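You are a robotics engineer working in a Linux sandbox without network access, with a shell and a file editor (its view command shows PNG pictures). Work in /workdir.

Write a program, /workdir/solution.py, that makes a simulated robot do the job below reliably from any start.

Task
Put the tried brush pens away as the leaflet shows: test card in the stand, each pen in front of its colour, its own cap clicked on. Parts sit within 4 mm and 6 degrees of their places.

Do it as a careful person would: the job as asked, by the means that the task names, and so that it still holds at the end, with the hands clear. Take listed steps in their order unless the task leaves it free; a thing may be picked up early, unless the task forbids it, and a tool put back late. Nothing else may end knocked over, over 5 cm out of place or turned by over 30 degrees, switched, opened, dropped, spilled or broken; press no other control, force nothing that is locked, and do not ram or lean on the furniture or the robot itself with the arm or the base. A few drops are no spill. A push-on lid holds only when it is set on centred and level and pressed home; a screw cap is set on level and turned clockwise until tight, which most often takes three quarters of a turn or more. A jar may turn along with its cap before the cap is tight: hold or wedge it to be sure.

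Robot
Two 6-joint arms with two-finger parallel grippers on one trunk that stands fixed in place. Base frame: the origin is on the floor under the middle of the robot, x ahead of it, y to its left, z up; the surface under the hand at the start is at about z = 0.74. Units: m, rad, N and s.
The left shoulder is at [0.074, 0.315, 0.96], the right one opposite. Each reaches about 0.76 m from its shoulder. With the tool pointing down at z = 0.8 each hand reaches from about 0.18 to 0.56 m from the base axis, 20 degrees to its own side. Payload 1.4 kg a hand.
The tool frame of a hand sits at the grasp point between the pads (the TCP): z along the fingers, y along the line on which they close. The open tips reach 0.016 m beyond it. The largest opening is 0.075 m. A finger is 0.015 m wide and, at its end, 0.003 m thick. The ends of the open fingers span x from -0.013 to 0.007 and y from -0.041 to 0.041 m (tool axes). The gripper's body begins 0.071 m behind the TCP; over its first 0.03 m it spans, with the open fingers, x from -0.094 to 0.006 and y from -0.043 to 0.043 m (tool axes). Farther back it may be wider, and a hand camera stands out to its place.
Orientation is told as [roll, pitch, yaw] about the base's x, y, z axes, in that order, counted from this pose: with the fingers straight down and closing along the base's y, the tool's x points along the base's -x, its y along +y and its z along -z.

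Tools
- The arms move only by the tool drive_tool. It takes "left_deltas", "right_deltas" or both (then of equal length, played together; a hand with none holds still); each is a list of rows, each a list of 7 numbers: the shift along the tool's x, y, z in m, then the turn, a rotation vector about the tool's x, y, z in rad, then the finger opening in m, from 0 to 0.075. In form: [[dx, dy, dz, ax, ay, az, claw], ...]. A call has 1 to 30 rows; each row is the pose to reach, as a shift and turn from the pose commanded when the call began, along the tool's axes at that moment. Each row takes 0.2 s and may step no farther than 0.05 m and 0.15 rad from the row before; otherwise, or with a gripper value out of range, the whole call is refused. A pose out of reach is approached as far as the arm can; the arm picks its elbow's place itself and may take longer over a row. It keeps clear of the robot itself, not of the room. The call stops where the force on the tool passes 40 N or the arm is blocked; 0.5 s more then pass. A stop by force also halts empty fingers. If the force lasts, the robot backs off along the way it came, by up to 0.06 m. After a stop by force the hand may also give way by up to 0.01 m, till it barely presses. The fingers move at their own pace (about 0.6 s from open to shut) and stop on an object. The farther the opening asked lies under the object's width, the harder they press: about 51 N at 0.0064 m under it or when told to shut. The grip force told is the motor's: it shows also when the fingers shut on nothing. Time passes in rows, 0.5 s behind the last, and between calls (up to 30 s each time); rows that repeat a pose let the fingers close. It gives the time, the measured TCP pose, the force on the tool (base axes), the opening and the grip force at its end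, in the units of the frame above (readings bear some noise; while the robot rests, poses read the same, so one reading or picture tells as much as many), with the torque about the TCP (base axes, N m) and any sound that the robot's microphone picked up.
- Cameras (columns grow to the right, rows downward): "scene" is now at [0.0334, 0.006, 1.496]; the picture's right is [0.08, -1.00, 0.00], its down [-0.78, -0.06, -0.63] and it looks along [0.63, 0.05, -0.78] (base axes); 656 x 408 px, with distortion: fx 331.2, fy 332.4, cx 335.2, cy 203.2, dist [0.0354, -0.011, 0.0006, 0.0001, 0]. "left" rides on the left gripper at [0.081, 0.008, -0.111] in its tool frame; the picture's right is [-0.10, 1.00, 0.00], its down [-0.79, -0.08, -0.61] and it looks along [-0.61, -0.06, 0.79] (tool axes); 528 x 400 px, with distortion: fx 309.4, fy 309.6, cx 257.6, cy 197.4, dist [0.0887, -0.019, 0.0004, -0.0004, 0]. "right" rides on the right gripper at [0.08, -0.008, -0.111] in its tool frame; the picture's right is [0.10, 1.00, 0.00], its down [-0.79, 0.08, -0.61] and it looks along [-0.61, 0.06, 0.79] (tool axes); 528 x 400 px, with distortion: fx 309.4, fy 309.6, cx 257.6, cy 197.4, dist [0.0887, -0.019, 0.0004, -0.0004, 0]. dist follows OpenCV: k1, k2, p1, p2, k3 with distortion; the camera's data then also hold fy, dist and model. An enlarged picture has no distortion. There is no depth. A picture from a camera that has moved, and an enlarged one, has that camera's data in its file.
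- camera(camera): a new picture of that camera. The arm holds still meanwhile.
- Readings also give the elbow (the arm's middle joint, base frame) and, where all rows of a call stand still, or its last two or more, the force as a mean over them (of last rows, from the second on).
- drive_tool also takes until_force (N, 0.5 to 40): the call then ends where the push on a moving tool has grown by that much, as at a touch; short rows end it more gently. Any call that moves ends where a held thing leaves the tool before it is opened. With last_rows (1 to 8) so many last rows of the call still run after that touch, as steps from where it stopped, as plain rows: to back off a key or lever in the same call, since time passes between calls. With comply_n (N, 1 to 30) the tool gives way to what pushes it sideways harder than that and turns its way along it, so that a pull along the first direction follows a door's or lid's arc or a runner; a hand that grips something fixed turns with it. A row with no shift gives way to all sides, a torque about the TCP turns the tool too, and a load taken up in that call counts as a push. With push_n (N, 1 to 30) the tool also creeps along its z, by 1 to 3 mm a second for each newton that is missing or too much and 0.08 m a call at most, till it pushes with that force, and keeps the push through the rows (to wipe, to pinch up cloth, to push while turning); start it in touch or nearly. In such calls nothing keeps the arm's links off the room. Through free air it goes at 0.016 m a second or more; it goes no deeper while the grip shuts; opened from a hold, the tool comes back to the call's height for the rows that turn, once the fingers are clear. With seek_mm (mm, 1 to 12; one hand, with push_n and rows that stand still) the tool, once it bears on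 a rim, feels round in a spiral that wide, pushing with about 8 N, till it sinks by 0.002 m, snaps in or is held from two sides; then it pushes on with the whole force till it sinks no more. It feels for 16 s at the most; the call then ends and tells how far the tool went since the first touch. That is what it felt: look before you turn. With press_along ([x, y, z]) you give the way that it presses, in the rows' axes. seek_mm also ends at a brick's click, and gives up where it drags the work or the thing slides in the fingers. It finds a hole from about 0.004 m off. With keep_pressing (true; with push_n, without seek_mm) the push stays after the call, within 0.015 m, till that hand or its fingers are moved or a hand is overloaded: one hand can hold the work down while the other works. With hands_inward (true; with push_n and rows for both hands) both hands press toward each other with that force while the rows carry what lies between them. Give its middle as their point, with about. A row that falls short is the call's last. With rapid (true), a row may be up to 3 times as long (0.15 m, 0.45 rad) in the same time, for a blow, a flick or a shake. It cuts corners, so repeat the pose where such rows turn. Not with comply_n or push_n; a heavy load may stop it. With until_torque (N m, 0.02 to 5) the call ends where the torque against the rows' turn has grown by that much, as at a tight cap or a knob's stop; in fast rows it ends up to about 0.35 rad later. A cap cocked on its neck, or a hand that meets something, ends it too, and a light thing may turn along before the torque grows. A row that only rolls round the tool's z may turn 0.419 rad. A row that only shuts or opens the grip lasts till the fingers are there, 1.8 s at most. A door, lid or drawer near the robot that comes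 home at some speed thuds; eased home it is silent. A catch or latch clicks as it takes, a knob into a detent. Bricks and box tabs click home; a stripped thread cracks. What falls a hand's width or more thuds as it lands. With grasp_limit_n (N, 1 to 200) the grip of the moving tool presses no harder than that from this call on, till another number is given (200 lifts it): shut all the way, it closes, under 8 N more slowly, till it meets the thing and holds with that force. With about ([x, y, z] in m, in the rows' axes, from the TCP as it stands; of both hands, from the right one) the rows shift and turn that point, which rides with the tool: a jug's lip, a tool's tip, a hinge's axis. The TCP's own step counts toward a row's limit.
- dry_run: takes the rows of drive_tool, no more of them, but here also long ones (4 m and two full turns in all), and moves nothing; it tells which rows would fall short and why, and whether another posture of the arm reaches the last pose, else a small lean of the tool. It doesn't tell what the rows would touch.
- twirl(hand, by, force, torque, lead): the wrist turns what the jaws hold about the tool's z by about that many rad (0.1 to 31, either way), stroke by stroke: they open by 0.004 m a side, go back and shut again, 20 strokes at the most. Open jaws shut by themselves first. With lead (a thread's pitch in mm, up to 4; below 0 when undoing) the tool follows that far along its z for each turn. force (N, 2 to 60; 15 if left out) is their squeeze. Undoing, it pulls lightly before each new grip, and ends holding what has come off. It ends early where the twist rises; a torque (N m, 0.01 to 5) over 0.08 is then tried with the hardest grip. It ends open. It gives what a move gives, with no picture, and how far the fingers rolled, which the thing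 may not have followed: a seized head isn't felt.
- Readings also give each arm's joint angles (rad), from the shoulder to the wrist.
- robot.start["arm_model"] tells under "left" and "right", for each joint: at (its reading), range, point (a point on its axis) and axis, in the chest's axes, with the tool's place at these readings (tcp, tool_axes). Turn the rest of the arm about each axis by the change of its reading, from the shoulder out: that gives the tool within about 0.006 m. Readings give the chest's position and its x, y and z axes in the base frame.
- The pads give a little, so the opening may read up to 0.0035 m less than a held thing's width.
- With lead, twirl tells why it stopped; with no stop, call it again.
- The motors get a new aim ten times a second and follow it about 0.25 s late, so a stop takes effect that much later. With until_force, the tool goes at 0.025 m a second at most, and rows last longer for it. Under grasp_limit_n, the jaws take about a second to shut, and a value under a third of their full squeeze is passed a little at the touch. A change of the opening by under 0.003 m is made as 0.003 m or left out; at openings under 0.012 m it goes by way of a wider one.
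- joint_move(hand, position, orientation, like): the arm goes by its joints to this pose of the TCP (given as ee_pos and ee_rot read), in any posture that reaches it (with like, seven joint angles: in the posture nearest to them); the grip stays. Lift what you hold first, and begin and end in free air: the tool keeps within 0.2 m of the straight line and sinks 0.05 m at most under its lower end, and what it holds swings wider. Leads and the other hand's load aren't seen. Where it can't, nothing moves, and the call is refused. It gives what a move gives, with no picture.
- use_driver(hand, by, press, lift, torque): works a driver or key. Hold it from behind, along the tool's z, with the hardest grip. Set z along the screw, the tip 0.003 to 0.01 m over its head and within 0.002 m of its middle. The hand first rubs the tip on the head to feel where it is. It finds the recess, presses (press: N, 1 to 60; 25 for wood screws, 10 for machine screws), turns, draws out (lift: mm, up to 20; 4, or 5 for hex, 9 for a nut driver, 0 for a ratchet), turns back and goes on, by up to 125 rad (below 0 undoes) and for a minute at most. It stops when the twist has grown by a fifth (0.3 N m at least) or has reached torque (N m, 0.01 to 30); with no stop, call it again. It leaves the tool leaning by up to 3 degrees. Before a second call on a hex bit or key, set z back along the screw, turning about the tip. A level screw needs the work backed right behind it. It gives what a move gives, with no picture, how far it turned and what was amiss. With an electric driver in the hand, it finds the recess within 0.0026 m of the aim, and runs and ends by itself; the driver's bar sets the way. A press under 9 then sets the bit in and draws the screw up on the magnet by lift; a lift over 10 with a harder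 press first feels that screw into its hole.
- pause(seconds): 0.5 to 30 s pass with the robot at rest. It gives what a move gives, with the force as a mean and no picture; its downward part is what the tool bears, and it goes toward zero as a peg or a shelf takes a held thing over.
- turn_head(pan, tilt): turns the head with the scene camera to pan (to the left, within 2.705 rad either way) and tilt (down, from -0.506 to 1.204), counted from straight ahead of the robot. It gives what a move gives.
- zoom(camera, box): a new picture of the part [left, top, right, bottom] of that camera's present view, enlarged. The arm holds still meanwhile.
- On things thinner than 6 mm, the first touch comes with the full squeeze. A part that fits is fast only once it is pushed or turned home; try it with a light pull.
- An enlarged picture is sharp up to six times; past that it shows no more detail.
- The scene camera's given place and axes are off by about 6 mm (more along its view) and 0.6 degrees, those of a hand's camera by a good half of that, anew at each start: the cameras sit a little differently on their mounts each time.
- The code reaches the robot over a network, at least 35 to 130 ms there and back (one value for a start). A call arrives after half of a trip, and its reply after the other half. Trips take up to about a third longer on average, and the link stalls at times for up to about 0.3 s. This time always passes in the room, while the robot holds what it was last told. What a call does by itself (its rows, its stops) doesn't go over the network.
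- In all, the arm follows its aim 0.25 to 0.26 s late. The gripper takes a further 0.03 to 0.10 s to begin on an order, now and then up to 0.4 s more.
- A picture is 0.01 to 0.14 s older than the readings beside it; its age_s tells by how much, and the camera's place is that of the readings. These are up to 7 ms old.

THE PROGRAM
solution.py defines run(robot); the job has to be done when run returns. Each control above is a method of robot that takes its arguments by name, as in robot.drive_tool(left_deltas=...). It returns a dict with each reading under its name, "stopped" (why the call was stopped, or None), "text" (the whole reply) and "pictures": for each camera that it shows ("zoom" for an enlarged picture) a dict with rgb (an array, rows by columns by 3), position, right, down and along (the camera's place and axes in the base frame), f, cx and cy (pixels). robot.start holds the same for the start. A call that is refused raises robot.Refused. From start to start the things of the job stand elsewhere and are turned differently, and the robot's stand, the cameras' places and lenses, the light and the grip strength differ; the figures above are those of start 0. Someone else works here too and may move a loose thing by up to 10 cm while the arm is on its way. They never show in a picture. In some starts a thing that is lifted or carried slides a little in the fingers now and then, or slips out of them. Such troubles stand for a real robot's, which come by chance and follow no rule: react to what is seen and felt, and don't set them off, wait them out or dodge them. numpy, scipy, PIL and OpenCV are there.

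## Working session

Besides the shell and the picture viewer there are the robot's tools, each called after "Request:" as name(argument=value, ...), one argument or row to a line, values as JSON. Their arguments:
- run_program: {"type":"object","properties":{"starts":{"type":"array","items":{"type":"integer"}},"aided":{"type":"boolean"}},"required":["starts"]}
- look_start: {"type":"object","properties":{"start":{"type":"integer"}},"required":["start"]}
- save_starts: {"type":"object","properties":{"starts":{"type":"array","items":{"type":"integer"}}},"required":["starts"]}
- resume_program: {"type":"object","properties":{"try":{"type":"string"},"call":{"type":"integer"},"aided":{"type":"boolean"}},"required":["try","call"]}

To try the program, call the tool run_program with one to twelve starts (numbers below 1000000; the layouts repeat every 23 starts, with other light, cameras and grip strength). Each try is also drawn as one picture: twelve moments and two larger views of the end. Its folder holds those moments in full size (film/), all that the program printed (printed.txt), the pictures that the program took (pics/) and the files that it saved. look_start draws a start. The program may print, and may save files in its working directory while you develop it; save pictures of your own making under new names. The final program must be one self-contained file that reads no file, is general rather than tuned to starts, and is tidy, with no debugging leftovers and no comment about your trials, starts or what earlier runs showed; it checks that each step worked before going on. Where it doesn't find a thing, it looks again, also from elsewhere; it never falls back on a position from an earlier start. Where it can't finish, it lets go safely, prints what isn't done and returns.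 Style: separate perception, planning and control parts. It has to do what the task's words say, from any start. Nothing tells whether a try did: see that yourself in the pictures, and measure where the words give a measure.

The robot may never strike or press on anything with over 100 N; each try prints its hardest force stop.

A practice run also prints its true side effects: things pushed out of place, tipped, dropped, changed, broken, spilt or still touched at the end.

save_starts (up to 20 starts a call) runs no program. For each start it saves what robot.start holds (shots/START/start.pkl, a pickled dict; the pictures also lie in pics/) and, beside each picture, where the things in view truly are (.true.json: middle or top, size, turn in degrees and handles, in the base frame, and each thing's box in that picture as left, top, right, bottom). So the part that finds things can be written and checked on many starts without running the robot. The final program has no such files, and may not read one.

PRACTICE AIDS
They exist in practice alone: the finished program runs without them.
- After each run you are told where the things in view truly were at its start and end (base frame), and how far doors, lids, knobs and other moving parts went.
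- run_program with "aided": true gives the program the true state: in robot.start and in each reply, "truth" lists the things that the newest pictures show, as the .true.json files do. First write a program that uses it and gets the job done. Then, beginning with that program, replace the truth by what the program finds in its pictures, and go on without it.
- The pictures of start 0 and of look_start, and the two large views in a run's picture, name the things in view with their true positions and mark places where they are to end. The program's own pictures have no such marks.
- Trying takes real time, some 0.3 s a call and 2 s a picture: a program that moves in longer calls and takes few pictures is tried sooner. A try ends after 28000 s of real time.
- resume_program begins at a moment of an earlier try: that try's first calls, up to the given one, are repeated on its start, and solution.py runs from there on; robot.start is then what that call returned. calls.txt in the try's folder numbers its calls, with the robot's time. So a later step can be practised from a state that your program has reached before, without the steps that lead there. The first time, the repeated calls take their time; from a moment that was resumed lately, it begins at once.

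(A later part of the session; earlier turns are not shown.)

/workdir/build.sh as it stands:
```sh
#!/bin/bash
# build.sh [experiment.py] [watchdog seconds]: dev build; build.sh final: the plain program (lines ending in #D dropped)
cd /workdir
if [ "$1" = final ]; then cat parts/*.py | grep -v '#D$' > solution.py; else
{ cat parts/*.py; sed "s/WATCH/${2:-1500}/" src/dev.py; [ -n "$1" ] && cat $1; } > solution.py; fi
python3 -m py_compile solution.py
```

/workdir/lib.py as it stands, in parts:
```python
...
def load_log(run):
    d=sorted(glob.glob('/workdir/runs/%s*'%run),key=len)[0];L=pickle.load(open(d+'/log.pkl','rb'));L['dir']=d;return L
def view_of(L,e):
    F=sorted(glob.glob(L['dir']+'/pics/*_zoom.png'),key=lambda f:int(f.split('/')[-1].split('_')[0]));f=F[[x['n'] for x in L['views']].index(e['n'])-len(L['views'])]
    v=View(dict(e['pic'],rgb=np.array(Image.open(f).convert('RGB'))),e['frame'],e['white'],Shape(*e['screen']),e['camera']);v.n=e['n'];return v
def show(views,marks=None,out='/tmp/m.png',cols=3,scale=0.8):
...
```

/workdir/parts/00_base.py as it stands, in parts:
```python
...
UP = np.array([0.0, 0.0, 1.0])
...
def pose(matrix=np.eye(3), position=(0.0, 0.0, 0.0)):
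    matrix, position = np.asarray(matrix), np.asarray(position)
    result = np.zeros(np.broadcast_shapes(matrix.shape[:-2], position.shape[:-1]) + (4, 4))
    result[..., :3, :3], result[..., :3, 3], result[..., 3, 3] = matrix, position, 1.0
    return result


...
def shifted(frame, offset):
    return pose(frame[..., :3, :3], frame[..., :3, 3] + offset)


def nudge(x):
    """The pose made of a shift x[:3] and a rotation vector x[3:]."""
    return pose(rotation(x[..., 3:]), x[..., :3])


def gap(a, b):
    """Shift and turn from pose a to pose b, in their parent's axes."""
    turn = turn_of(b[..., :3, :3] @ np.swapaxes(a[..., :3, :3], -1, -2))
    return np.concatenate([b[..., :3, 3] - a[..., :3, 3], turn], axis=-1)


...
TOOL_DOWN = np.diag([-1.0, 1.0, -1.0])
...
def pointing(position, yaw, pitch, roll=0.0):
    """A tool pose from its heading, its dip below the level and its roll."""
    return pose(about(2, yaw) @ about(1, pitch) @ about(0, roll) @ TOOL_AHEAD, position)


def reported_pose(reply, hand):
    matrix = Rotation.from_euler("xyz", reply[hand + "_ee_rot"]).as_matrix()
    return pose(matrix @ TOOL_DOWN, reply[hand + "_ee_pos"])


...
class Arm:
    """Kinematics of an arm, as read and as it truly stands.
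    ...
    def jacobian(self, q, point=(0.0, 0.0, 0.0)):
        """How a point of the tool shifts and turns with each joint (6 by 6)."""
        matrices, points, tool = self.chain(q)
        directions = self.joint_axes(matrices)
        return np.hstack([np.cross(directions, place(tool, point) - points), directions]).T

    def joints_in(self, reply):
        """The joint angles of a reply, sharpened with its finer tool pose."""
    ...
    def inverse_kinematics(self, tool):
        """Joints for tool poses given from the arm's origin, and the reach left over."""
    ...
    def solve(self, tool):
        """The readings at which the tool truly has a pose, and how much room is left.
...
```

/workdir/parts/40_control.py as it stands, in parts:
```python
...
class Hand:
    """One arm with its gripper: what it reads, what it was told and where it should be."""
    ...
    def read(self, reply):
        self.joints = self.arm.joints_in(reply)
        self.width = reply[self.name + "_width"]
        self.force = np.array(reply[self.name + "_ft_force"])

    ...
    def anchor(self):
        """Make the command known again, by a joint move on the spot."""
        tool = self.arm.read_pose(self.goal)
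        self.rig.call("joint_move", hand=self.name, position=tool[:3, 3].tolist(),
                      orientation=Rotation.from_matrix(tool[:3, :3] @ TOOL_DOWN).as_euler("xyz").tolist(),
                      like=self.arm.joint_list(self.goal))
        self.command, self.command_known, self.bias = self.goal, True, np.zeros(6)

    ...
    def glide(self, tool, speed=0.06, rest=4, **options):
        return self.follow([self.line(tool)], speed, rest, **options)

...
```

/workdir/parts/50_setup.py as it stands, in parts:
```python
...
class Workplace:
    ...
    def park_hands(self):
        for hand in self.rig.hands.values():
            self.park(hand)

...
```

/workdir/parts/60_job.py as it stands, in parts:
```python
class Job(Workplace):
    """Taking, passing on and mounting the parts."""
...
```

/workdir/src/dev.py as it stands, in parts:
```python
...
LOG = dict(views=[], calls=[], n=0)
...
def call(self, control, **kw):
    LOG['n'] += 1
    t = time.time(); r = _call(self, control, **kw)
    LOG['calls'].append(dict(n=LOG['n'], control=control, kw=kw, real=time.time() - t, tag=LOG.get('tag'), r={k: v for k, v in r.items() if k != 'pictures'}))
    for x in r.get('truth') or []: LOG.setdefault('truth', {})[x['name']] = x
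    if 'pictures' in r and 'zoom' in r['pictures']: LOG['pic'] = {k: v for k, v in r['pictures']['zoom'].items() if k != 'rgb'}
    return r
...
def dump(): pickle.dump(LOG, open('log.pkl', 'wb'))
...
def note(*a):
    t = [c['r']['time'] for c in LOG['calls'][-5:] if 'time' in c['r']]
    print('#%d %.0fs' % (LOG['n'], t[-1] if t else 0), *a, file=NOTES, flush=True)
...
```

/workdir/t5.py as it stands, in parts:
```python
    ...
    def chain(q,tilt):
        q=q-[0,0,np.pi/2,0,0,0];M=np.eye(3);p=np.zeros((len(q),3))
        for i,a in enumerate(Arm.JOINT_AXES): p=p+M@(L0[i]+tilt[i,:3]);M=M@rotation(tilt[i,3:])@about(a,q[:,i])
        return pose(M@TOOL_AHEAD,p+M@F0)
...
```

View /workdir/runs/010_start0/film.png

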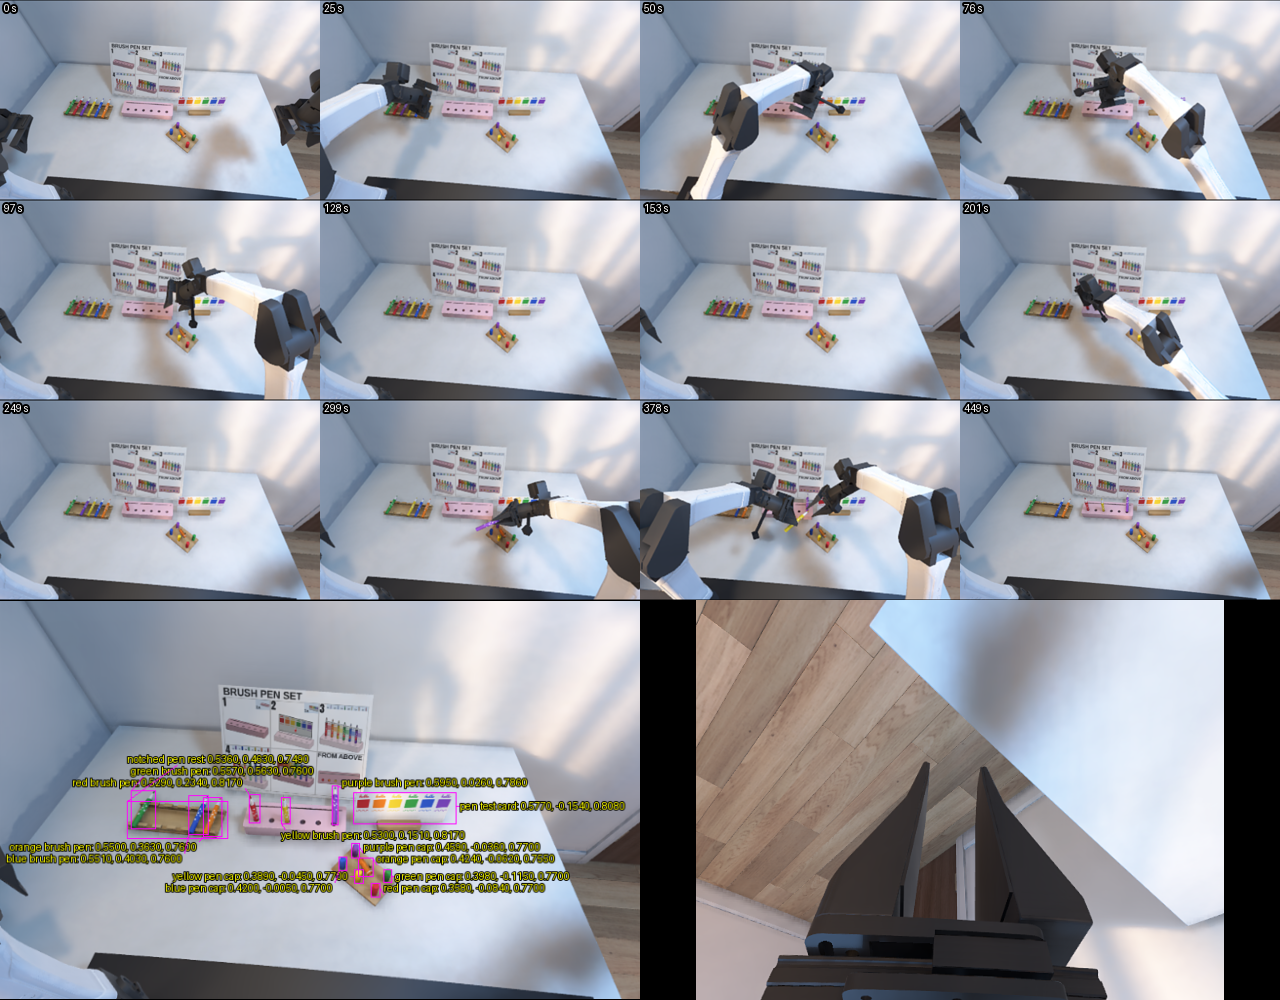

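```bash
cd /workdir && grep -h '  seek\|before\|hover' runs/010_start5/notes.txt | cut -c1-230;  grep -h '  seek' runs/010_start0/notes.txt | cut -c1-200; python3 - <<'E'
exec(open('lib.py').read())
for r in ('010_start0','010_start5'):
    L=load_log(r);last=None
    for c in L['calls']:
        if 'seek_mm' in c['kw']: print(c['n'],c['r']['stopped'],repr([l for l in c['r']['text'].split('\n') if ':' not in l[:22]])[:330])
        for x in c['r'].get('truth') or []:
            if 'stand' in x['name'] and (x['centre'],x['yaw'])!=last: last=(x['centre'],x['yaw']);print(c['n'],last)
L=load_log('010_start0');V=[view_of(L,e) for e in L['views'] if e['n'] in (90,91,138,189,193,123)];show(V,scale=.7)
E
```

```text
#99 211s   hover miss [-0.9  0.1  0.3  1.2 -0.6  3.4] reg 5 [ 0.6  1.   0.5 -1.6  0.7  0.6] [(56, 71), (0, 0)] [ 0.1 -0.2  0.2  0.7 -0.7 -0.8] butt [ 1.2  0.9 12.8] lean [-0.5 -3.3] err[1 0 2] tilt 0.2/0
#105 216s   hover miss [ 0.8  0.5 -0.1  1.5 -2.  -2.7] reg 16 [ 1.3 -0.2 -0.4  0.3  1.5  1.1] [(57, 74), (0, 0)] [ 0.9 -0.2  0.7  0.4  2.5 -0.3] butt [-1.4  0.1 10.5] lean [5.  1.6] err[1 0 2] tilt 0.3/0
#109 222s   before butt [ 0.  -0.1  1.8] lean [-1.3  2.7] F [0.9 0.5 0.6] ([0.632, 0.084, 0.848], 0)
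#110 241s   seek butt [  6.6   7.1 -32.1] lean [-144.5  -24.3] F [ 1.8 -1.3 11.4] ([0.63, 0.085, 0.817], 2) 
#147 314s   hover miss [-0.2  0.1 -0.5  0.6 -0.1 -0.1] reg 55 [-0.4  1.3 -0.1 -1.9 -1.8  2.6] [(74, 81), (48, 53)] [-0.6 -0.1  0.8  1.5 10.8 -1.4] butt [ 0.4 -0.5 14. ] lean [ 5.8 -7.1] err[0 0 2] tilt 0.5/1
#153 319s   hover miss [-0.1 -0.5 -2.5 -2.7  0.4  1.8] reg 54 [-0.2  1.3 -0.2 -2.3 -1.5  2.3] [(70, 80), (45, 51)] [ 0.9  0.   1.1  2.6  6.8 -2.7] butt [ 0.2  0.7 14.7] lean [ 4.4 -3.3] err[ 1 -1  2] tilt 0.3/0
#157 325s   before butt [-3.6 -1.7  1.7] lean [11.   5.6] F [3.3 1.7 2.9] ([0.628, -0.126, 0.845], 1)
#158 330s   seek butt [  1.2  -2.5 -26.9] lean [-3.8 10.9] F [1.8 1.7 4.7] ([0.632, -0.124, 0.817], 0) 
#201 410s   hover miss [ 2.   1.3  1.3  2.6 -6.6  1.1] reg 101 [-0.   1.3  0.2 -3.6 -1.1  1.7] [(66, 79), (45, 53)] [-0.8  0.   1.3  3.  17.4 -3. ] butt [-1.1 -0.9 12. ] lean [20.1  4.4] err[1 0 1] tilt 1.2/1
#207 416s   hover miss [ 2.6  1.5  2.4  5.1 -2.7 -0.8] reg 123 [-0.9 -0.6  0.3 -1.3 -2.   0.5] [(68, 82), (44, 51)] [ 0.8  0.1  1.5  3.2 17.4 -3.5] butt [-2.7 -2.8  7.6] lean [17.5 11. ] err[3 0 1] tilt 1.2/1
#211 422s   before butt [2.7 0.2 4.8] lean [-7.7 -4.1] F [-4.9 -3.4 -0.5] ([0.632, 0.002, 0.852], 1)
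#212 441s   seek butt [  2.9  -1.5 -31.4] lean [-21.3  -9.6] F [-4.5 -2.8  7.1] ([0.631, 0.001, 0.817], 1) 
#102 236s   seek butt [ 11.1  10.6 -32.1] lean [ -93.8 -130.9] F [0.8 4.2 7.2] ([0.531, 0.234, 0.817], 2) 
#150 336s   seek butt [-0.1  0.5 -6.8] lean [-47.4  -8.9] F [-3.9 -1.8  6.5] ([0.528, 0.024, 0.845], 1) 
#198 436s   seek butt [  6.1   0.1 -31.8] lean [-54.6 -20.5] F [-3.  -0.5 11.2] ([0.528, 0.15, 0.817], 2) 
10 ([0.55, 0.13, 0.76], -90.0)
102 None ["right joints allow a turn about the tool's z of: [1.92, -2.094]", 'the right tool went since the first touch: [0.0016, 0.0008, -0.0006]']
102 ([0.548, 0.129, 0.76], -89.0)
150 None ["right joints allow a turn about the tool's z of: [1.396, -2.618]", 'the right tool went since the first touch: [0.0001, 0.0, -0.0003]']
198 None ["right joints allow a turn about the tool's z of: [1.745, -2.269]", 'the right tool went since the first touch: [0.0, 0.0005, -0.0002]']
10 ([0.65, -0.02, 0.76], -90.0)
110 None ["right joints allow a turn about the tool's z of: [1.745, -2.269]", 'the right tool went since the first touch: [-0.002, 0.0, -0.0004]']
158 stopped in row 2 (right hand): it sank and bears again, or is held from two sides; the commanded pose is now the measured one ["right joints allow a turn about the tool's z of: [1.222, -2.793]", 'the right tool went since the first touch: [0.0031, 0.0014, -0.028]', 'stopped in row 2 (right hand): it sank and bears again, or is held from two sides; the commanded pose is now the measured one']
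212 None ["right joints allow a turn about the tool's z of: [1.745, -2.269]", 'the right tool went since the first touch: [0.0, 0.0, -0.0001]']
```

View /tmp/m.png

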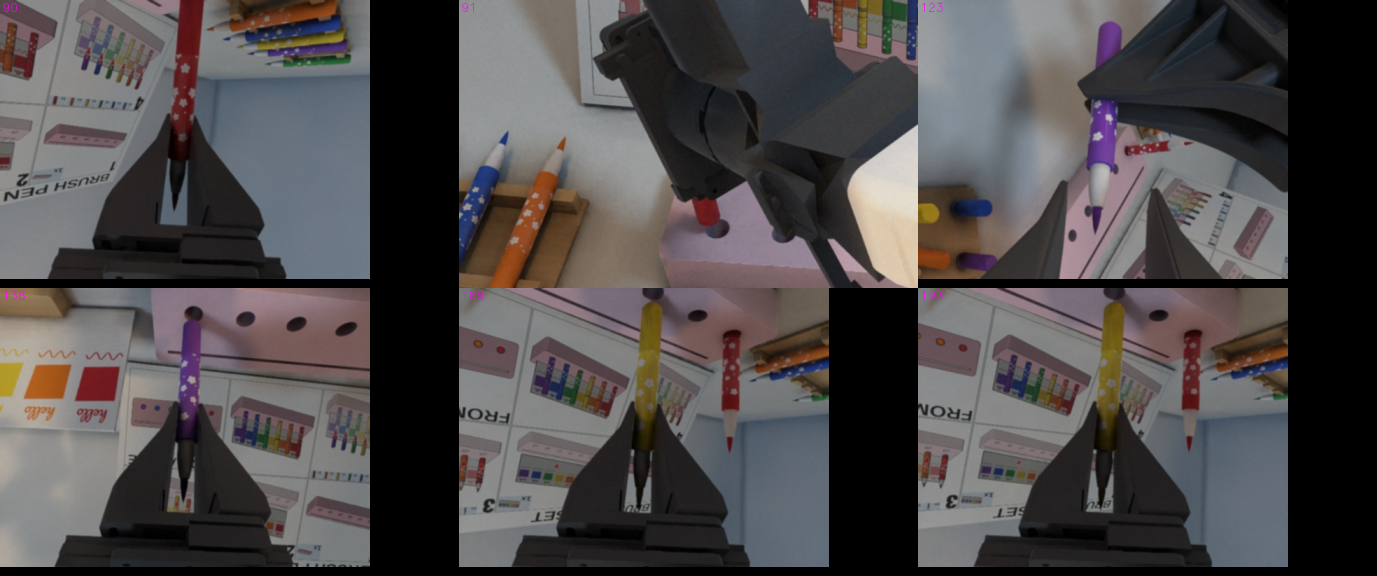

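```bash
cd /workdir && python3 - <<'E'
s=open('src/dev.py').read()
s=s.replace("    LOG['calls'].append(dict(n=LOG['n'],","    LOG['calls'].append(dict(q={h.name: h.joints for h in self.hands.values()}, n=LOG['n'],")
s+='''
_send = Hand.send
def send(self, rows, **o):
    r = _send(self, rows, **o); LOG.setdefault('sends', []).append(dict(n=LOG['n'], hand=self.name, rows=np.array(rows), q=self.joints, goal=self.goal, o=o, known=self.command_known)); return r
Hand.send = send
'''
open('src/dev.py','w').write(s)
exec(open('lib.py').read())
for r,rng_ in (('010_start0',range(86,102)),('010_start5',range(196,212))):
    L=load_log(r);a=Arm('right');prev=None
    for c in L['calls']:
        if c['n'] in rng_ and 'right_deltas' in c['kw']:
            q=a.joints_in(c['r']);d=np.array(c['kw']['right_deltas'])
            if prev is not None:
                dc=a.inverse_kinematics(a.chain(prev)[2]@nudge(d[-1,:6]))[0]-prev;print(c['n'],len(d),(dc*1e3).round(1),((q-prev)*1e3).round(1))
            prev=q
E
```

```text
87 3 [  4.    5.   -9.2   2.5 -21.2  -0. ] [ 2.9  4.7 -4.9  0.4 -4.1 -4.7]
88 3 [-4.8  0.1 -3.4  1.3 20.9 22.8] [-3.2  2.4 -0.2  3.2  3.   6.7]
89 3 [  4.3  -9.2  -3.  -16.6   0.2  -0.2] [ 2.8 -1.8 -8.5 -3.3  6.2  3. ]
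92 6 [  0.8 -13.6  32.5 -15.8 -22.  -21.7] [  0.3 -11.9  28.3  -8.6  -8.8  -2.1]
93 3 [-4.3 -2.4  5.2 -5.7 -0.1 -3.7] [ -4.8   0.9 -12.6  -1.2   0.1  -2.5]
94 3 [ 5.5 -4.1 19.2 -5.2  0.1 -0. ] [ 5.3 -3.7 30.  -6.1 -1.5 -0.1]
95 3 [ -4.7   0.5 -11.4  16.8   0.1  -0.2] [ -4.3 -11.2  15.3  -5.3   1.9  -0.7]
98 7 [ -4.9  -8.1  57.4 -64.4  29.9  -5. ] [ -3.   -0.5  40.4 -57.3   8.5  -6.4]
99 3 [ 0.   9.2 -9.  18.8  0.2  0.2] [ -0.3   2.2 -13.7   7.3  -0.1  -0.3]
100 3 [0.  0.1 5.4 0.1 0.  0.1] [0.2 0.3 3.6 3.9 0.1 0.1]
101 3 [ -0.   -0.    0.  -17.2  -0.1  -0.2] [-0.1  0.6  0.9 -0.8 -0.9  0. ]
197 3 [  0.    7.4 -13.5   8.7  21.2   0. ] [  0.7   9.  -15.7   8.5   2.5   5.2]
198 3 [ -2.  -11.7   2.   -0.5  -0.  -19.2] [-3.9 -9.2 18.9  0.1  7.7 -9. ]
199 3 [  2.9  13.2  -8.3   0.  -22.6  19.7] [ 2.2  3.3 -8.8  1.4 -6.5  6. ]
202 6 [  1.9 -47.9 107.8 -87.3  -4.3 -19.8] [  2.7 -34.7 101.4 -76.6  -9.5  -3.9]
203 3 [-0.1 -2.9 -8.2 20.8 21.8 -0.1] [ -0.8   3.8 -28.1  14.   12.   -1.9]
204 3 [  0.6  -6.7   6.  -18.2 -23.1  -0. ] [  1.9  -1.7  -1.6   0.2 -11.2  -0.1]
205 3 [-2.2 -5.2 13.7 -5.7 21.3 -0. ] [ -0.2 -17.5  44.8 -19.8   1.4  -0. ]
208 7 [  4.2 -23.   74.5 -74.8 -21.7  -1.2] [  3.2 -12.5  53.  -58.7  -7.1  -1.3]
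209 3 [-2.3  9.8  5.9 -7.2 23.  -0. ] [-2.9  2.7  3.5 -8.8 12.7 -3.9]
210 3 [  2.2 -10.4  -0.9  17.3 -22.   20.3] [ 1.8 -4.3  6.6 -0.1 -6.4  6.9]
211 3 [-1.8 11.2 -6.5  2.4 -0.1 -0.1] [ -1.1   3.5 -15.1   1.8  -4.7   5.2]
```

```bash
cd /workdir && cat > t14.py <<'E'
exec(open('lib.py').read())
for r,rng_ in (('010_start5',range(194,212)),):
    L=load_log(r);a=Arm('right');C=None;pq=pc=None
    for c in L['calls']:
        k=c['kw']
        if c['control']=='joint_move' and k['hand']=='right': C=pose(Rotation.from_euler('xyz',k['orientation']).as_matrix()@TOOL_DOWN,k['position'])
        if 'right_deltas' in k and C is not None:
            C=C@nudge(np.array(k['right_deltas'][-1][:6]))
        if c['n'] in rng_ and 'right_joint angles' in c['r']:
            q=a.joints_in(c['r']);qc=a.inverse_kinematics(shifted(C,-a.origin))[0]
            print(c['n'],len(k.get('right_deltas',[])),'t%.1f'%c['r']['time'],'cmd',(qc*1e3).round().astype(int),'err',((q-qc)*1e3).round().astype(int),(gap(C,reported_pose(c['r'],'right'))*1e3).round(1),c['r']['right_ft_force'])
print(c['r']['text'][:0]);print([c for c in L['calls'] if c['n']==205][0]['r']['text'])
E
python3 t14.py
```

```text
194 0 t397.9 cmd [  411   496  2143  -952  1050 -1018] err [  1   5  -1  -5 -10  -4] [ 1.8 -0.1 -0.8 -1.2 -5.4 -8.3] [-0.1, -0.2, 0.2]
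195 0 t400.3 cmd [  411   496  2143  -952  1050 -1018] err [  1   4  -1  -4 -10  -3] [ 1.8  0.  -0.6 -1.2 -5.4 -8.3] [0.0, 0.0, -0.6]
196 29 t406.8 cmd [ 506 1159  625  628 -162  229] err [  0 -11  14 -15   6 -10] [  1.1   1.    3.1   3.6 -10.7  11.2] [-5.2, -2.8, -0.7]
197 3 t408.1 cmd [ 506 1166  612  637 -141  229] err [  0  -9  12 -15 -12  -5] [  2.2  -1.    3.2  -4.6 -16.5  -4.2] [-2.3, -2.8, -0.4]
198 3 t409.3 cmd [ 504 1155  613  637 -141  210] err [ -1  -7  30 -15  -5   6] [-1.1 -2.3 -4.8 -2.9  6.1 -8.5] [5.1, 2.1, -0.3]
199 3 t410.4 cmd [ 507 1168  604  637 -163  230] err [ -2 -17  29 -14  12  -8] [-1.1 -0.2  1.2  3.2  1.6 11.9] [1.4, 1.2, 0.7]
202 6 t412.6 cmd [ 509 1117  718  546 -168  210] err [-1 -1 17  0  7  8] [-3.1 -1.  -5.8  1.3 17.6 -3.4] [3.8, 2.3, -0.3]
203 3 t413.8 cmd [ 509 1114  710  567 -146  210] err [-2  6 -3 -7 -3  6] [ 2.2 -0.6 -1.2  5.  -3.1 -8.2] [-2.6, 0.2, -0.4]
204 3 t415.0 cmd [ 509 1108  716  549 -169  210] err [ -1  11 -11  11   9   6] [-1.5  0.6 -4.1  3.9 14.1  0.4] [-0.6, -0.2, -1.0]
205 3 t416.1 cmd [ 507 1103  729  544 -148  210] err [  1  -2  21  -3 -11   6] [ -2.7  -2.4  -6.5 -10.4  10.8 -10.8] [4.3, 2.9, -0.5]
208 7 t418.3 cmd [ 511 1079  806  467 -169  209] err [ 0 10 -3 14  3  6] [-3.2 -0.7 -7.  -4.2 20.2 -1.4] [0.8, 0.9, -1.0]
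209 3 t419.6 cmd [ 509 1089  811  461 -146  209] err [ 0  2 -4 12 -7  2] [-1.  -1.9 -1.4 -8.2  6.1 -6.7] [0.4, 0.2, 1.1]
210 3 t420.8 cmd [ 511 1078  811  478 -168  229] err [ -1   9   2  -5   8 -11] [-0.4  0.3 -5.9 -5.7  6.6 13.8] [0.5, 0.7, -1.0]
211 3 t421.9 cmd [ 509 1089  804  480 -168  229] err [ 0  1 -7 -5  4 -6] [ 1.8  1.3  2.4  3.4 -9.7  7.1] [-4.9, -3.4, -0.5]

time: 416.1
left_ee_pos: [0.1866, 0.5279, 0.9988]
left_ee_rot: [-0.004, -0.021, 0.887]
left_ft_force: [1.0, 0.3, 0.3]
left_mean force: [0.14, -0.06, -0.16]
left_torque: [0.0, -0.01, 0.01]
left_width: 0.0339
left_finger_force: 0.1
left_joint angles: [-1.04, 0.105, 0.0, 1.637, 1.379, 1.566, -0.154]
left_elbow: [0.084, 0.341, 1.2231]
right_ee_pos: [0.627, -0.0037, 0.8646]
right_ee_rot: [0.046, -0.763, 0.211]
right_ft_force: [4.3, 2.9, -0.5]
right_mean force: [4.89, 3.1, -0.53]
right_torque: [-0.06, 0.03, -0.03]
right_width: 0.0126
right_finger_force: 57.3
right_joint angles: [0.508, 1.101, 0.0, 0.75, 0.541, 1.73, 0.216]
right_elbow: [0.283, -0.1761, 1.0788]
right joints allow a turn about the tool's z of: [1.745, -2.269]
chest position: [-0.0002, 0.0001, 0.9599]
chest axes: [[1.0, 0.0, 0.0], [0.0, 1.0, 0.0], [0.0, 0.0, 1.0]]
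head pan, tilt: [0.154, 0.862]
```

```bash
cd /workdir && cat > t14.py <<'E'
exec(open('lib.py').read())
for r in ('010_start5','010_start0'):
  L=load_log(r);a=Arm('right')
  for dec in (9,3):
    C=None;E=[];n=0
    for c in L['calls']:
        k=c['kw']
        if c['control']=='joint_move' and k['hand']=='right': C=pose(Rotation.from_euler('xyz',k['orientation']).as_matrix()@TOOL_DOWN,k['position']);n=0
        if 'right_deltas' in k and C is not None:
            C=C@nudge(np.round(k['right_deltas'][-1][:6],dec));n+=1
            if 'push_n' in k: C=None;continue
            d=np.array(k['right_deltas'])
            if len(d)<3 or abs(d[-1]-d[-3]).max()>0: continue
            q=a.joints_in(c['r']);qc=a.inverse_kinematics(shifted(C,-a.origin))[0];J=a.jacobian(q)
            tau=J.T@np.r_[c['r'].get('right_mean force',c['r']['right_ft_force']),c['r']['right_torque']]
            E.append(np.r_[c['n'],n,q[2],(q-qc)*1e3,tau*100,(gap(C,reported_pose(c['r'],'right'))*1e3)[:3]])
    E=np.array(E);print(r,dec,E[:,3:9].std(0).round(1))
    if dec==9 and r[-1]=='5':
        for e in E[E[:,0]>180]: print(int(e[0]),int(e[1]),'%.2f'%e[2],e[3:9].round().astype(int),e[9:15].round().astype(int))
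    if dec==9: print(' corr',[round(np.corrcoef(E[:,3+i],E[:,9+i])[0,1],2) for i in range(6)],'K',[round(-10*np.polyfit(E[:,3+i],E[:,9+i],1)[0],1) for i in range(6)])
E
python3 t14.py
```

```text
010_start5 9 [ 1.3  6.2  8.6 11.1  9.7  6.9]
183 4 2.21 [-2 -2 -2 -1  5  1] [ 25 -43  18  -6  31   4]
184 5 2.21 [ -1   2  -5   2 -11   2] [-37  57   4  15 -30  -1]
185 6 2.15 [-3 -2  2 -4  5 -6] [ 20 -43  14 -10  26  -1]
186 7 2.15 [  1  -2   3   4 -14  -2] [-18 -42 -17 -13  -1  -1]
187 8 2.15 [  1   5   4 -11 -10  -3] [15 45 42 19  3  5]
196 10 0.64 [  0 -11  14 -15   6 -10] [-18  82 127 116  -5 -10]
197 11 0.62 [  0  -9  12 -15 -12  -5] [-31  74 119 111 -13  -8]
198 12 0.64 [ -1  -7  30 -15  -5   6] [  4  -9 -62 -74   3   6]
199 13 0.63 [ -2 -17  29 -14  12  -8] [-10 -12 -14 -11  -1  -1]
202 14 0.73 [-1 -1 17  0  7  8] [   0  -39 -105 -103    6    9]
203 15 0.71 [-2  6 -3 -7 -3  6] [-7 84 68 37 -2  3]
204 16 0.71 [ -1  11 -11  11   9   6] [-14  -6 -54 -63   2   7]
205 17 0.75 [  1  -2  21  -3 -11   6] [  28  -17  -98 -106    8    7]
208 18 0.80 [ 0 10 -3 14  3  6] [  9   6 -48 -55   4   2]
209 19 0.81 [ 0  2 -4 12 -7  2] [  1 -27 -27 -17   0   2]
210 20 0.81 [ -1   9   2  -5   8 -11] [-12   8 -37 -46  -1   1]
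211 21 0.80 [ 0  1 -7 -5  4 -6] [10 82 94 65  3 -4]
 corr [np.float64(0.16), np.float64(0.17), np.float64(-0.07), np.float64(-0.34), np.float64(0.09), np.float64(0.16)] K [np.float64(-32.3), np.float64(-11.2), np.float64(4.8), np.float64(16.2), np.float64(-1.2), np.float64(-1.6)]
010_start5 3 [ 2.2  7.  10.7 12.4 10.   7.7]
010_start0 9 [ 1.2  6.  10.1  9.8 10.2  8.6]
 corr [np.float64(0.01), np.float64(-0.18), np.float64(0.0), np.float64(-0.42), np.float64(0.34), np.float64(0.12)] K [np.float64(-2.6), np.float64(10.9), np.float64(-0.0), np.float64(25.0), np.float64(-3.7), np.float64(-0.9)]
010_start0 3 [ 1.3  7.2 17.8 10.7 10.5  8.7]
```

```bash
cd /workdir && cat > e7.py <<'E'
def run(robot):
    job = Job(robot); rig = job.rig; h = rig.hands['right']; a = h.arm
    def st(tag, rows):
        LOG['tag'] = tag; h.send(np.array(rows))
    try:
        job.park_hands()
        for name, q0 in (('far', np.array([0.3, 0.85, 0.72, 0.55, -0.16, 0.2])), ('mid', np.array([0.3, 0.5, 1.4, 0.3, -0.16, 0.2]))):
            h.goal = q0; LOG['tag'] = name + ' jm'; h.anchor()
            for k in range(3): st(name + ' zero', [q0] * 2)
            for j in (1, 2, 3):
                q = q0.copy()
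                for s in [1] * 7 + [-1] * 7:
                    q[j] += s * (0.003 if j < 3 else 0.006); st(name + ' step%d' % j, [q] * 2)
            for k in range(5):
                q = q0 + job.random.normal(0, 0.02, 6); h.goal = q0
                st(name + ' away', [q] * 2)
                amp = np.array([0.008, 0.012, 0.012, 0.025, 0.025, 0.025])
                st(name + ' dither', [q0] + [q0 + amp * (1 - i / 8) * (-1) ** i for i in range(8)] + [q0] * 2)
            for k in range(3):
                q = q0 + job.random.normal(0, 0.02, 6); st(name + ' away', [q] * 2); h.goal = q0; LOG['tag'] = name + ' jm'; h.anchor()
        h.opening = 0.0
        for pitch in (0.8, 1.3):
            T = pointing([0.42, -0.42, 0.80], -0.3, pitch); h.goal = a.solve(T)[0]; LOG['tag'] = 'jm'; h.anchor()
            for dz in (0.03, 0.05, 0.06, 0.07, 0.085, 0.1, 0.115, 0.085, 0.03):
                LOG['tag'] = 'press %.1f' % pitch; r = h.glide(shifted(T, -dz * UP), 0.03, 5)
                if r: note(r); break
    except Exception: print(traceback.format_exc()[-500:])
    finally: dump()
E
./build.sh e7.py 600
```

```text
(no output)
```

Request:
run_program(
  starts=[0],
)

```text
start 0: the program ran to its end; ended at 163 s after 134 calls; force stops 3, the hardest at 61 N; side effects: none; picture: runs/011_start0/film.png
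truly, at the start (base frame, m): pen test card middle [0.577, -0.154, 0.808], turned -85.0 degrees; red brush pen middle [0.553, 0.522, 0.76], turned -92.0 degrees; orange brush pen middle [0.547, 0.363, 0.76], turned -92.0 degrees; yellow brush pen middle [0.55, 0.443, 0.76], turned -92.0 degrees; green brush pen middle [0.554, 0.562, 0.76], turned -92.0 degrees; blue brush pen middle [0.548, 0.403, 0.76], turned -92.0 degrees; purple brush pen middle [0.551, 0.482, 0.76], turned -92.0 degrees; red pen cap middle [0.358, -0.084, 0.77], turned -128.0 degrees; orange pen cap middle [0.424, -0.062, 0.755], turned 123.0 degrees; yellow pen cap middle [0.389, -0.045, 0.77], turned -128.0 degrees; green pen cap middle [0.398, -0.115, 0.77], turned -128.0 degrees; blue pen cap middle [0.42, -0.005, 0.77], turned -128.0 degrees; purple pen cap middle [0.459, -0.036, 0.77], turned -128.0 degrees; notched pen rest middle [0.533, 0.463, 0.749], turned -92.0 degrees; wooden peg board middle [0.409, -0.06, 0.75], turned -128.0 degrees
truly, at the end (base frame, m): pen test card middle [0.577, -0.154, 0.808], turned -85.0 degrees; red brush pen middle [0.553, 0.522, 0.76], turned -92.0 degrees; orange brush pen middle [0.547, 0.363, 0.76], turned -92.0 degrees; yellow brush pen middle [0.55, 0.443, 0.76], turned -92.0 degrees; green brush pen middle [0.554, 0.562, 0.76], turned -92.0 degrees; blue brush pen middle [0.548, 0.403, 0.76], turned -92.0 degrees; purple brush pen middle [0.551, 0.482, 0.76], turned -92.0 degrees; red pen cap middle [0.358, -0.084, 0.77], turned -128.0 degrees; orange pen cap middle [0.424, -0.062, 0.755], turned 123.0 degrees; yellow pen cap middle [0.389, -0.045, 0.77], turned -128.0 degrees; green pen cap middle [0.398, -0.115, 0.77], turned -128.0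 degrees; blue pen cap middle [0.42, -0.005, 0.77], turned -128.0 degrees; purple pen cap middle [0.459, -0.036, 0.77], turned -128.0 degrees; wooden card rest middle [0.575, -0.155, 0.751], turned -85.0 degrees; wooden peg board middle [0.409, -0.06, 0.75], turned -128.0 degrees; notched pen rest middle [0.533, 0.463, 0.749], turned -92.0 degrees
```

```bash
cd /workdir && cat runs/011*/notes.txt; python3 - <<'E'
exec(open('lib.py').read())
L=load_log('011');a=Arm('right');S={s['n']:s for s in L['sends']};I=lambda v:' '.join('%d'%x for x in np.round(v*1e3))
for name,q0 in (('far', np.array([0.3, 0.85, 0.72, 0.55, -0.16, 0.2])), ('mid', np.array([0.3, 0.5, 1.4, 0.3, -0.16, 0.2]))):
    for t in ('jm','zero','dither'):
        print(name,t,' | '.join(I(c['q']['right']-q0) for c in L['calls'] if c['tag']==name+' '+t))
    for j in (1,2,3):
        Q=np.array([c['q']['right']-q0 for c in L['calls'] if c['tag']==name+' step%d'%j]);print(name,'step',j,' | '.join(I(Q[:,i]) for i in (1,2,3)))
for c in L['calls']:
    if str(c['tag']).startswith('press'):
        q=c['q']['right'];F=np.array(c['r']['right_mean force']);print(c['tag'],I(S[c['n']]['rows'][-1]-q),'z%.4f'%c['r']['right_ee_pos'][2],F.round(1),c['r']['right_torque'],(a.jacobian(q).T@np.r_[F,c['r']['right_torque']])[1:4].round(2))
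E
```

```text
#132 160s stopped in row 3 (right hand): the force on the tool passed its limit at 61 N (the readings are from after the stop); the commanded pose is now the measured one
#134 163s stopped in row 3 (right hand): the force on the tool passed its limit at 49 N (the readings are from after the stop); the commanded pose is now the measured one
far jm 2 -8 10 17 21 -17 | 2 3 -17 31 4 4 | 0 0 -8 9 -9 -1 | -2 -1 -8 9 -7 -1
far zero 1 -5 1 10 7 -10 | 1 -5 1 10 7 -10 | 1 -4 1 9 8 -10
far dither 0 -1 10 2 4 1 | 0 -2 15 -4 5 4 | 0 -1 1 0 5 2 | 0 -4 4 0 3 4 | 1 -2 3 -4 2 4
far step 1 -4 -4 2 6 5 14 14 14 16 15 13 12 12 4 | 6 13 6 2 8 1 8 1 -8 -10 1 3 -7 1 | 9 0 -4 -5 -4 -4 -5 -4 -1 0 3 3 4 3
far step 2 -3 -4 -4 -5 -5 -5 -2 0 0 2 3 -2 -1 2 | 20 6 10 24 30 32 15 6 6 1 -6 17 12 -10 | 0 -2 -2 -3 -4 -4 0 2 5 7 7 7 6 7
far step 3 -3 -2 -3 -2 -2 -2 -4 -3 -3 -2 -2 -2 2 0 | 16 8 12 6 6 -6 8 1 8 8 3 4 -8 1 | 7 7 7 15 15 35 35 35 34 29 26 19 18 12
mid jm 0 8 -7 30 -5 -1 | 0 -3 0 4 -12 -12 | 1 5 -6 3 -2 -1 | 1 3 5 2 11 -16
mid zero 0 8 -5 14 -4 -1 | 0 7 -5 14 -4 -1 | 0 6 -4 14 -4 -1
mid dither 0 3 -5 0 3 1 | 2 1 -5 2 -3 2 | 1 3 -2 2 0 2 | 1 3 3 2 7 2 | 1 3 -2 4 3 -1
mid step 1 6 6 8 8 8 9 10 12 12 11 11 10 10 10 | 3 5 -2 0 8 9 12 9 4 -1 2 0 -4 -6 | 7 0 -2 -2 -2 -2 -2 -2 -2 -2 -2 -2 0 -1
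mid step 2 10 6 5 5 4 5 4 4 5 5 4 5 5 4 | -6 5 8 9 14 14 21 18 11 6 7 1 -2 -3 | -1 -2 -2 -2 -2 -2 -1 -1 -1 0 -1 0 0 0
mid step 3 4 4 4 3 3 3 3 3 2 2 3 2 3 3 | 5 -2 -2 3 3 -2 3 -4 3 3 -7 -3 -2 -4 | 0 6 11 11 12 28 30 37 35 35 35 25 16 16
press 0.8 -2 0 0 -7 4 0 z0.7722 [-0.4  0.4  0.9] [0.02, 0.03, -0.01] [-0.21  0.02  0.01]
press 0.8 1 17 -6 -12 4 0 z0.7567 [-18.    5.8  28.6] [0.04, 0.17, -0.02] [-6.35  1.68 -0.06]Traceback (most recent call last):
  File "<stdin>", line 10, in <module>
KeyError: 'right_mean force'
```

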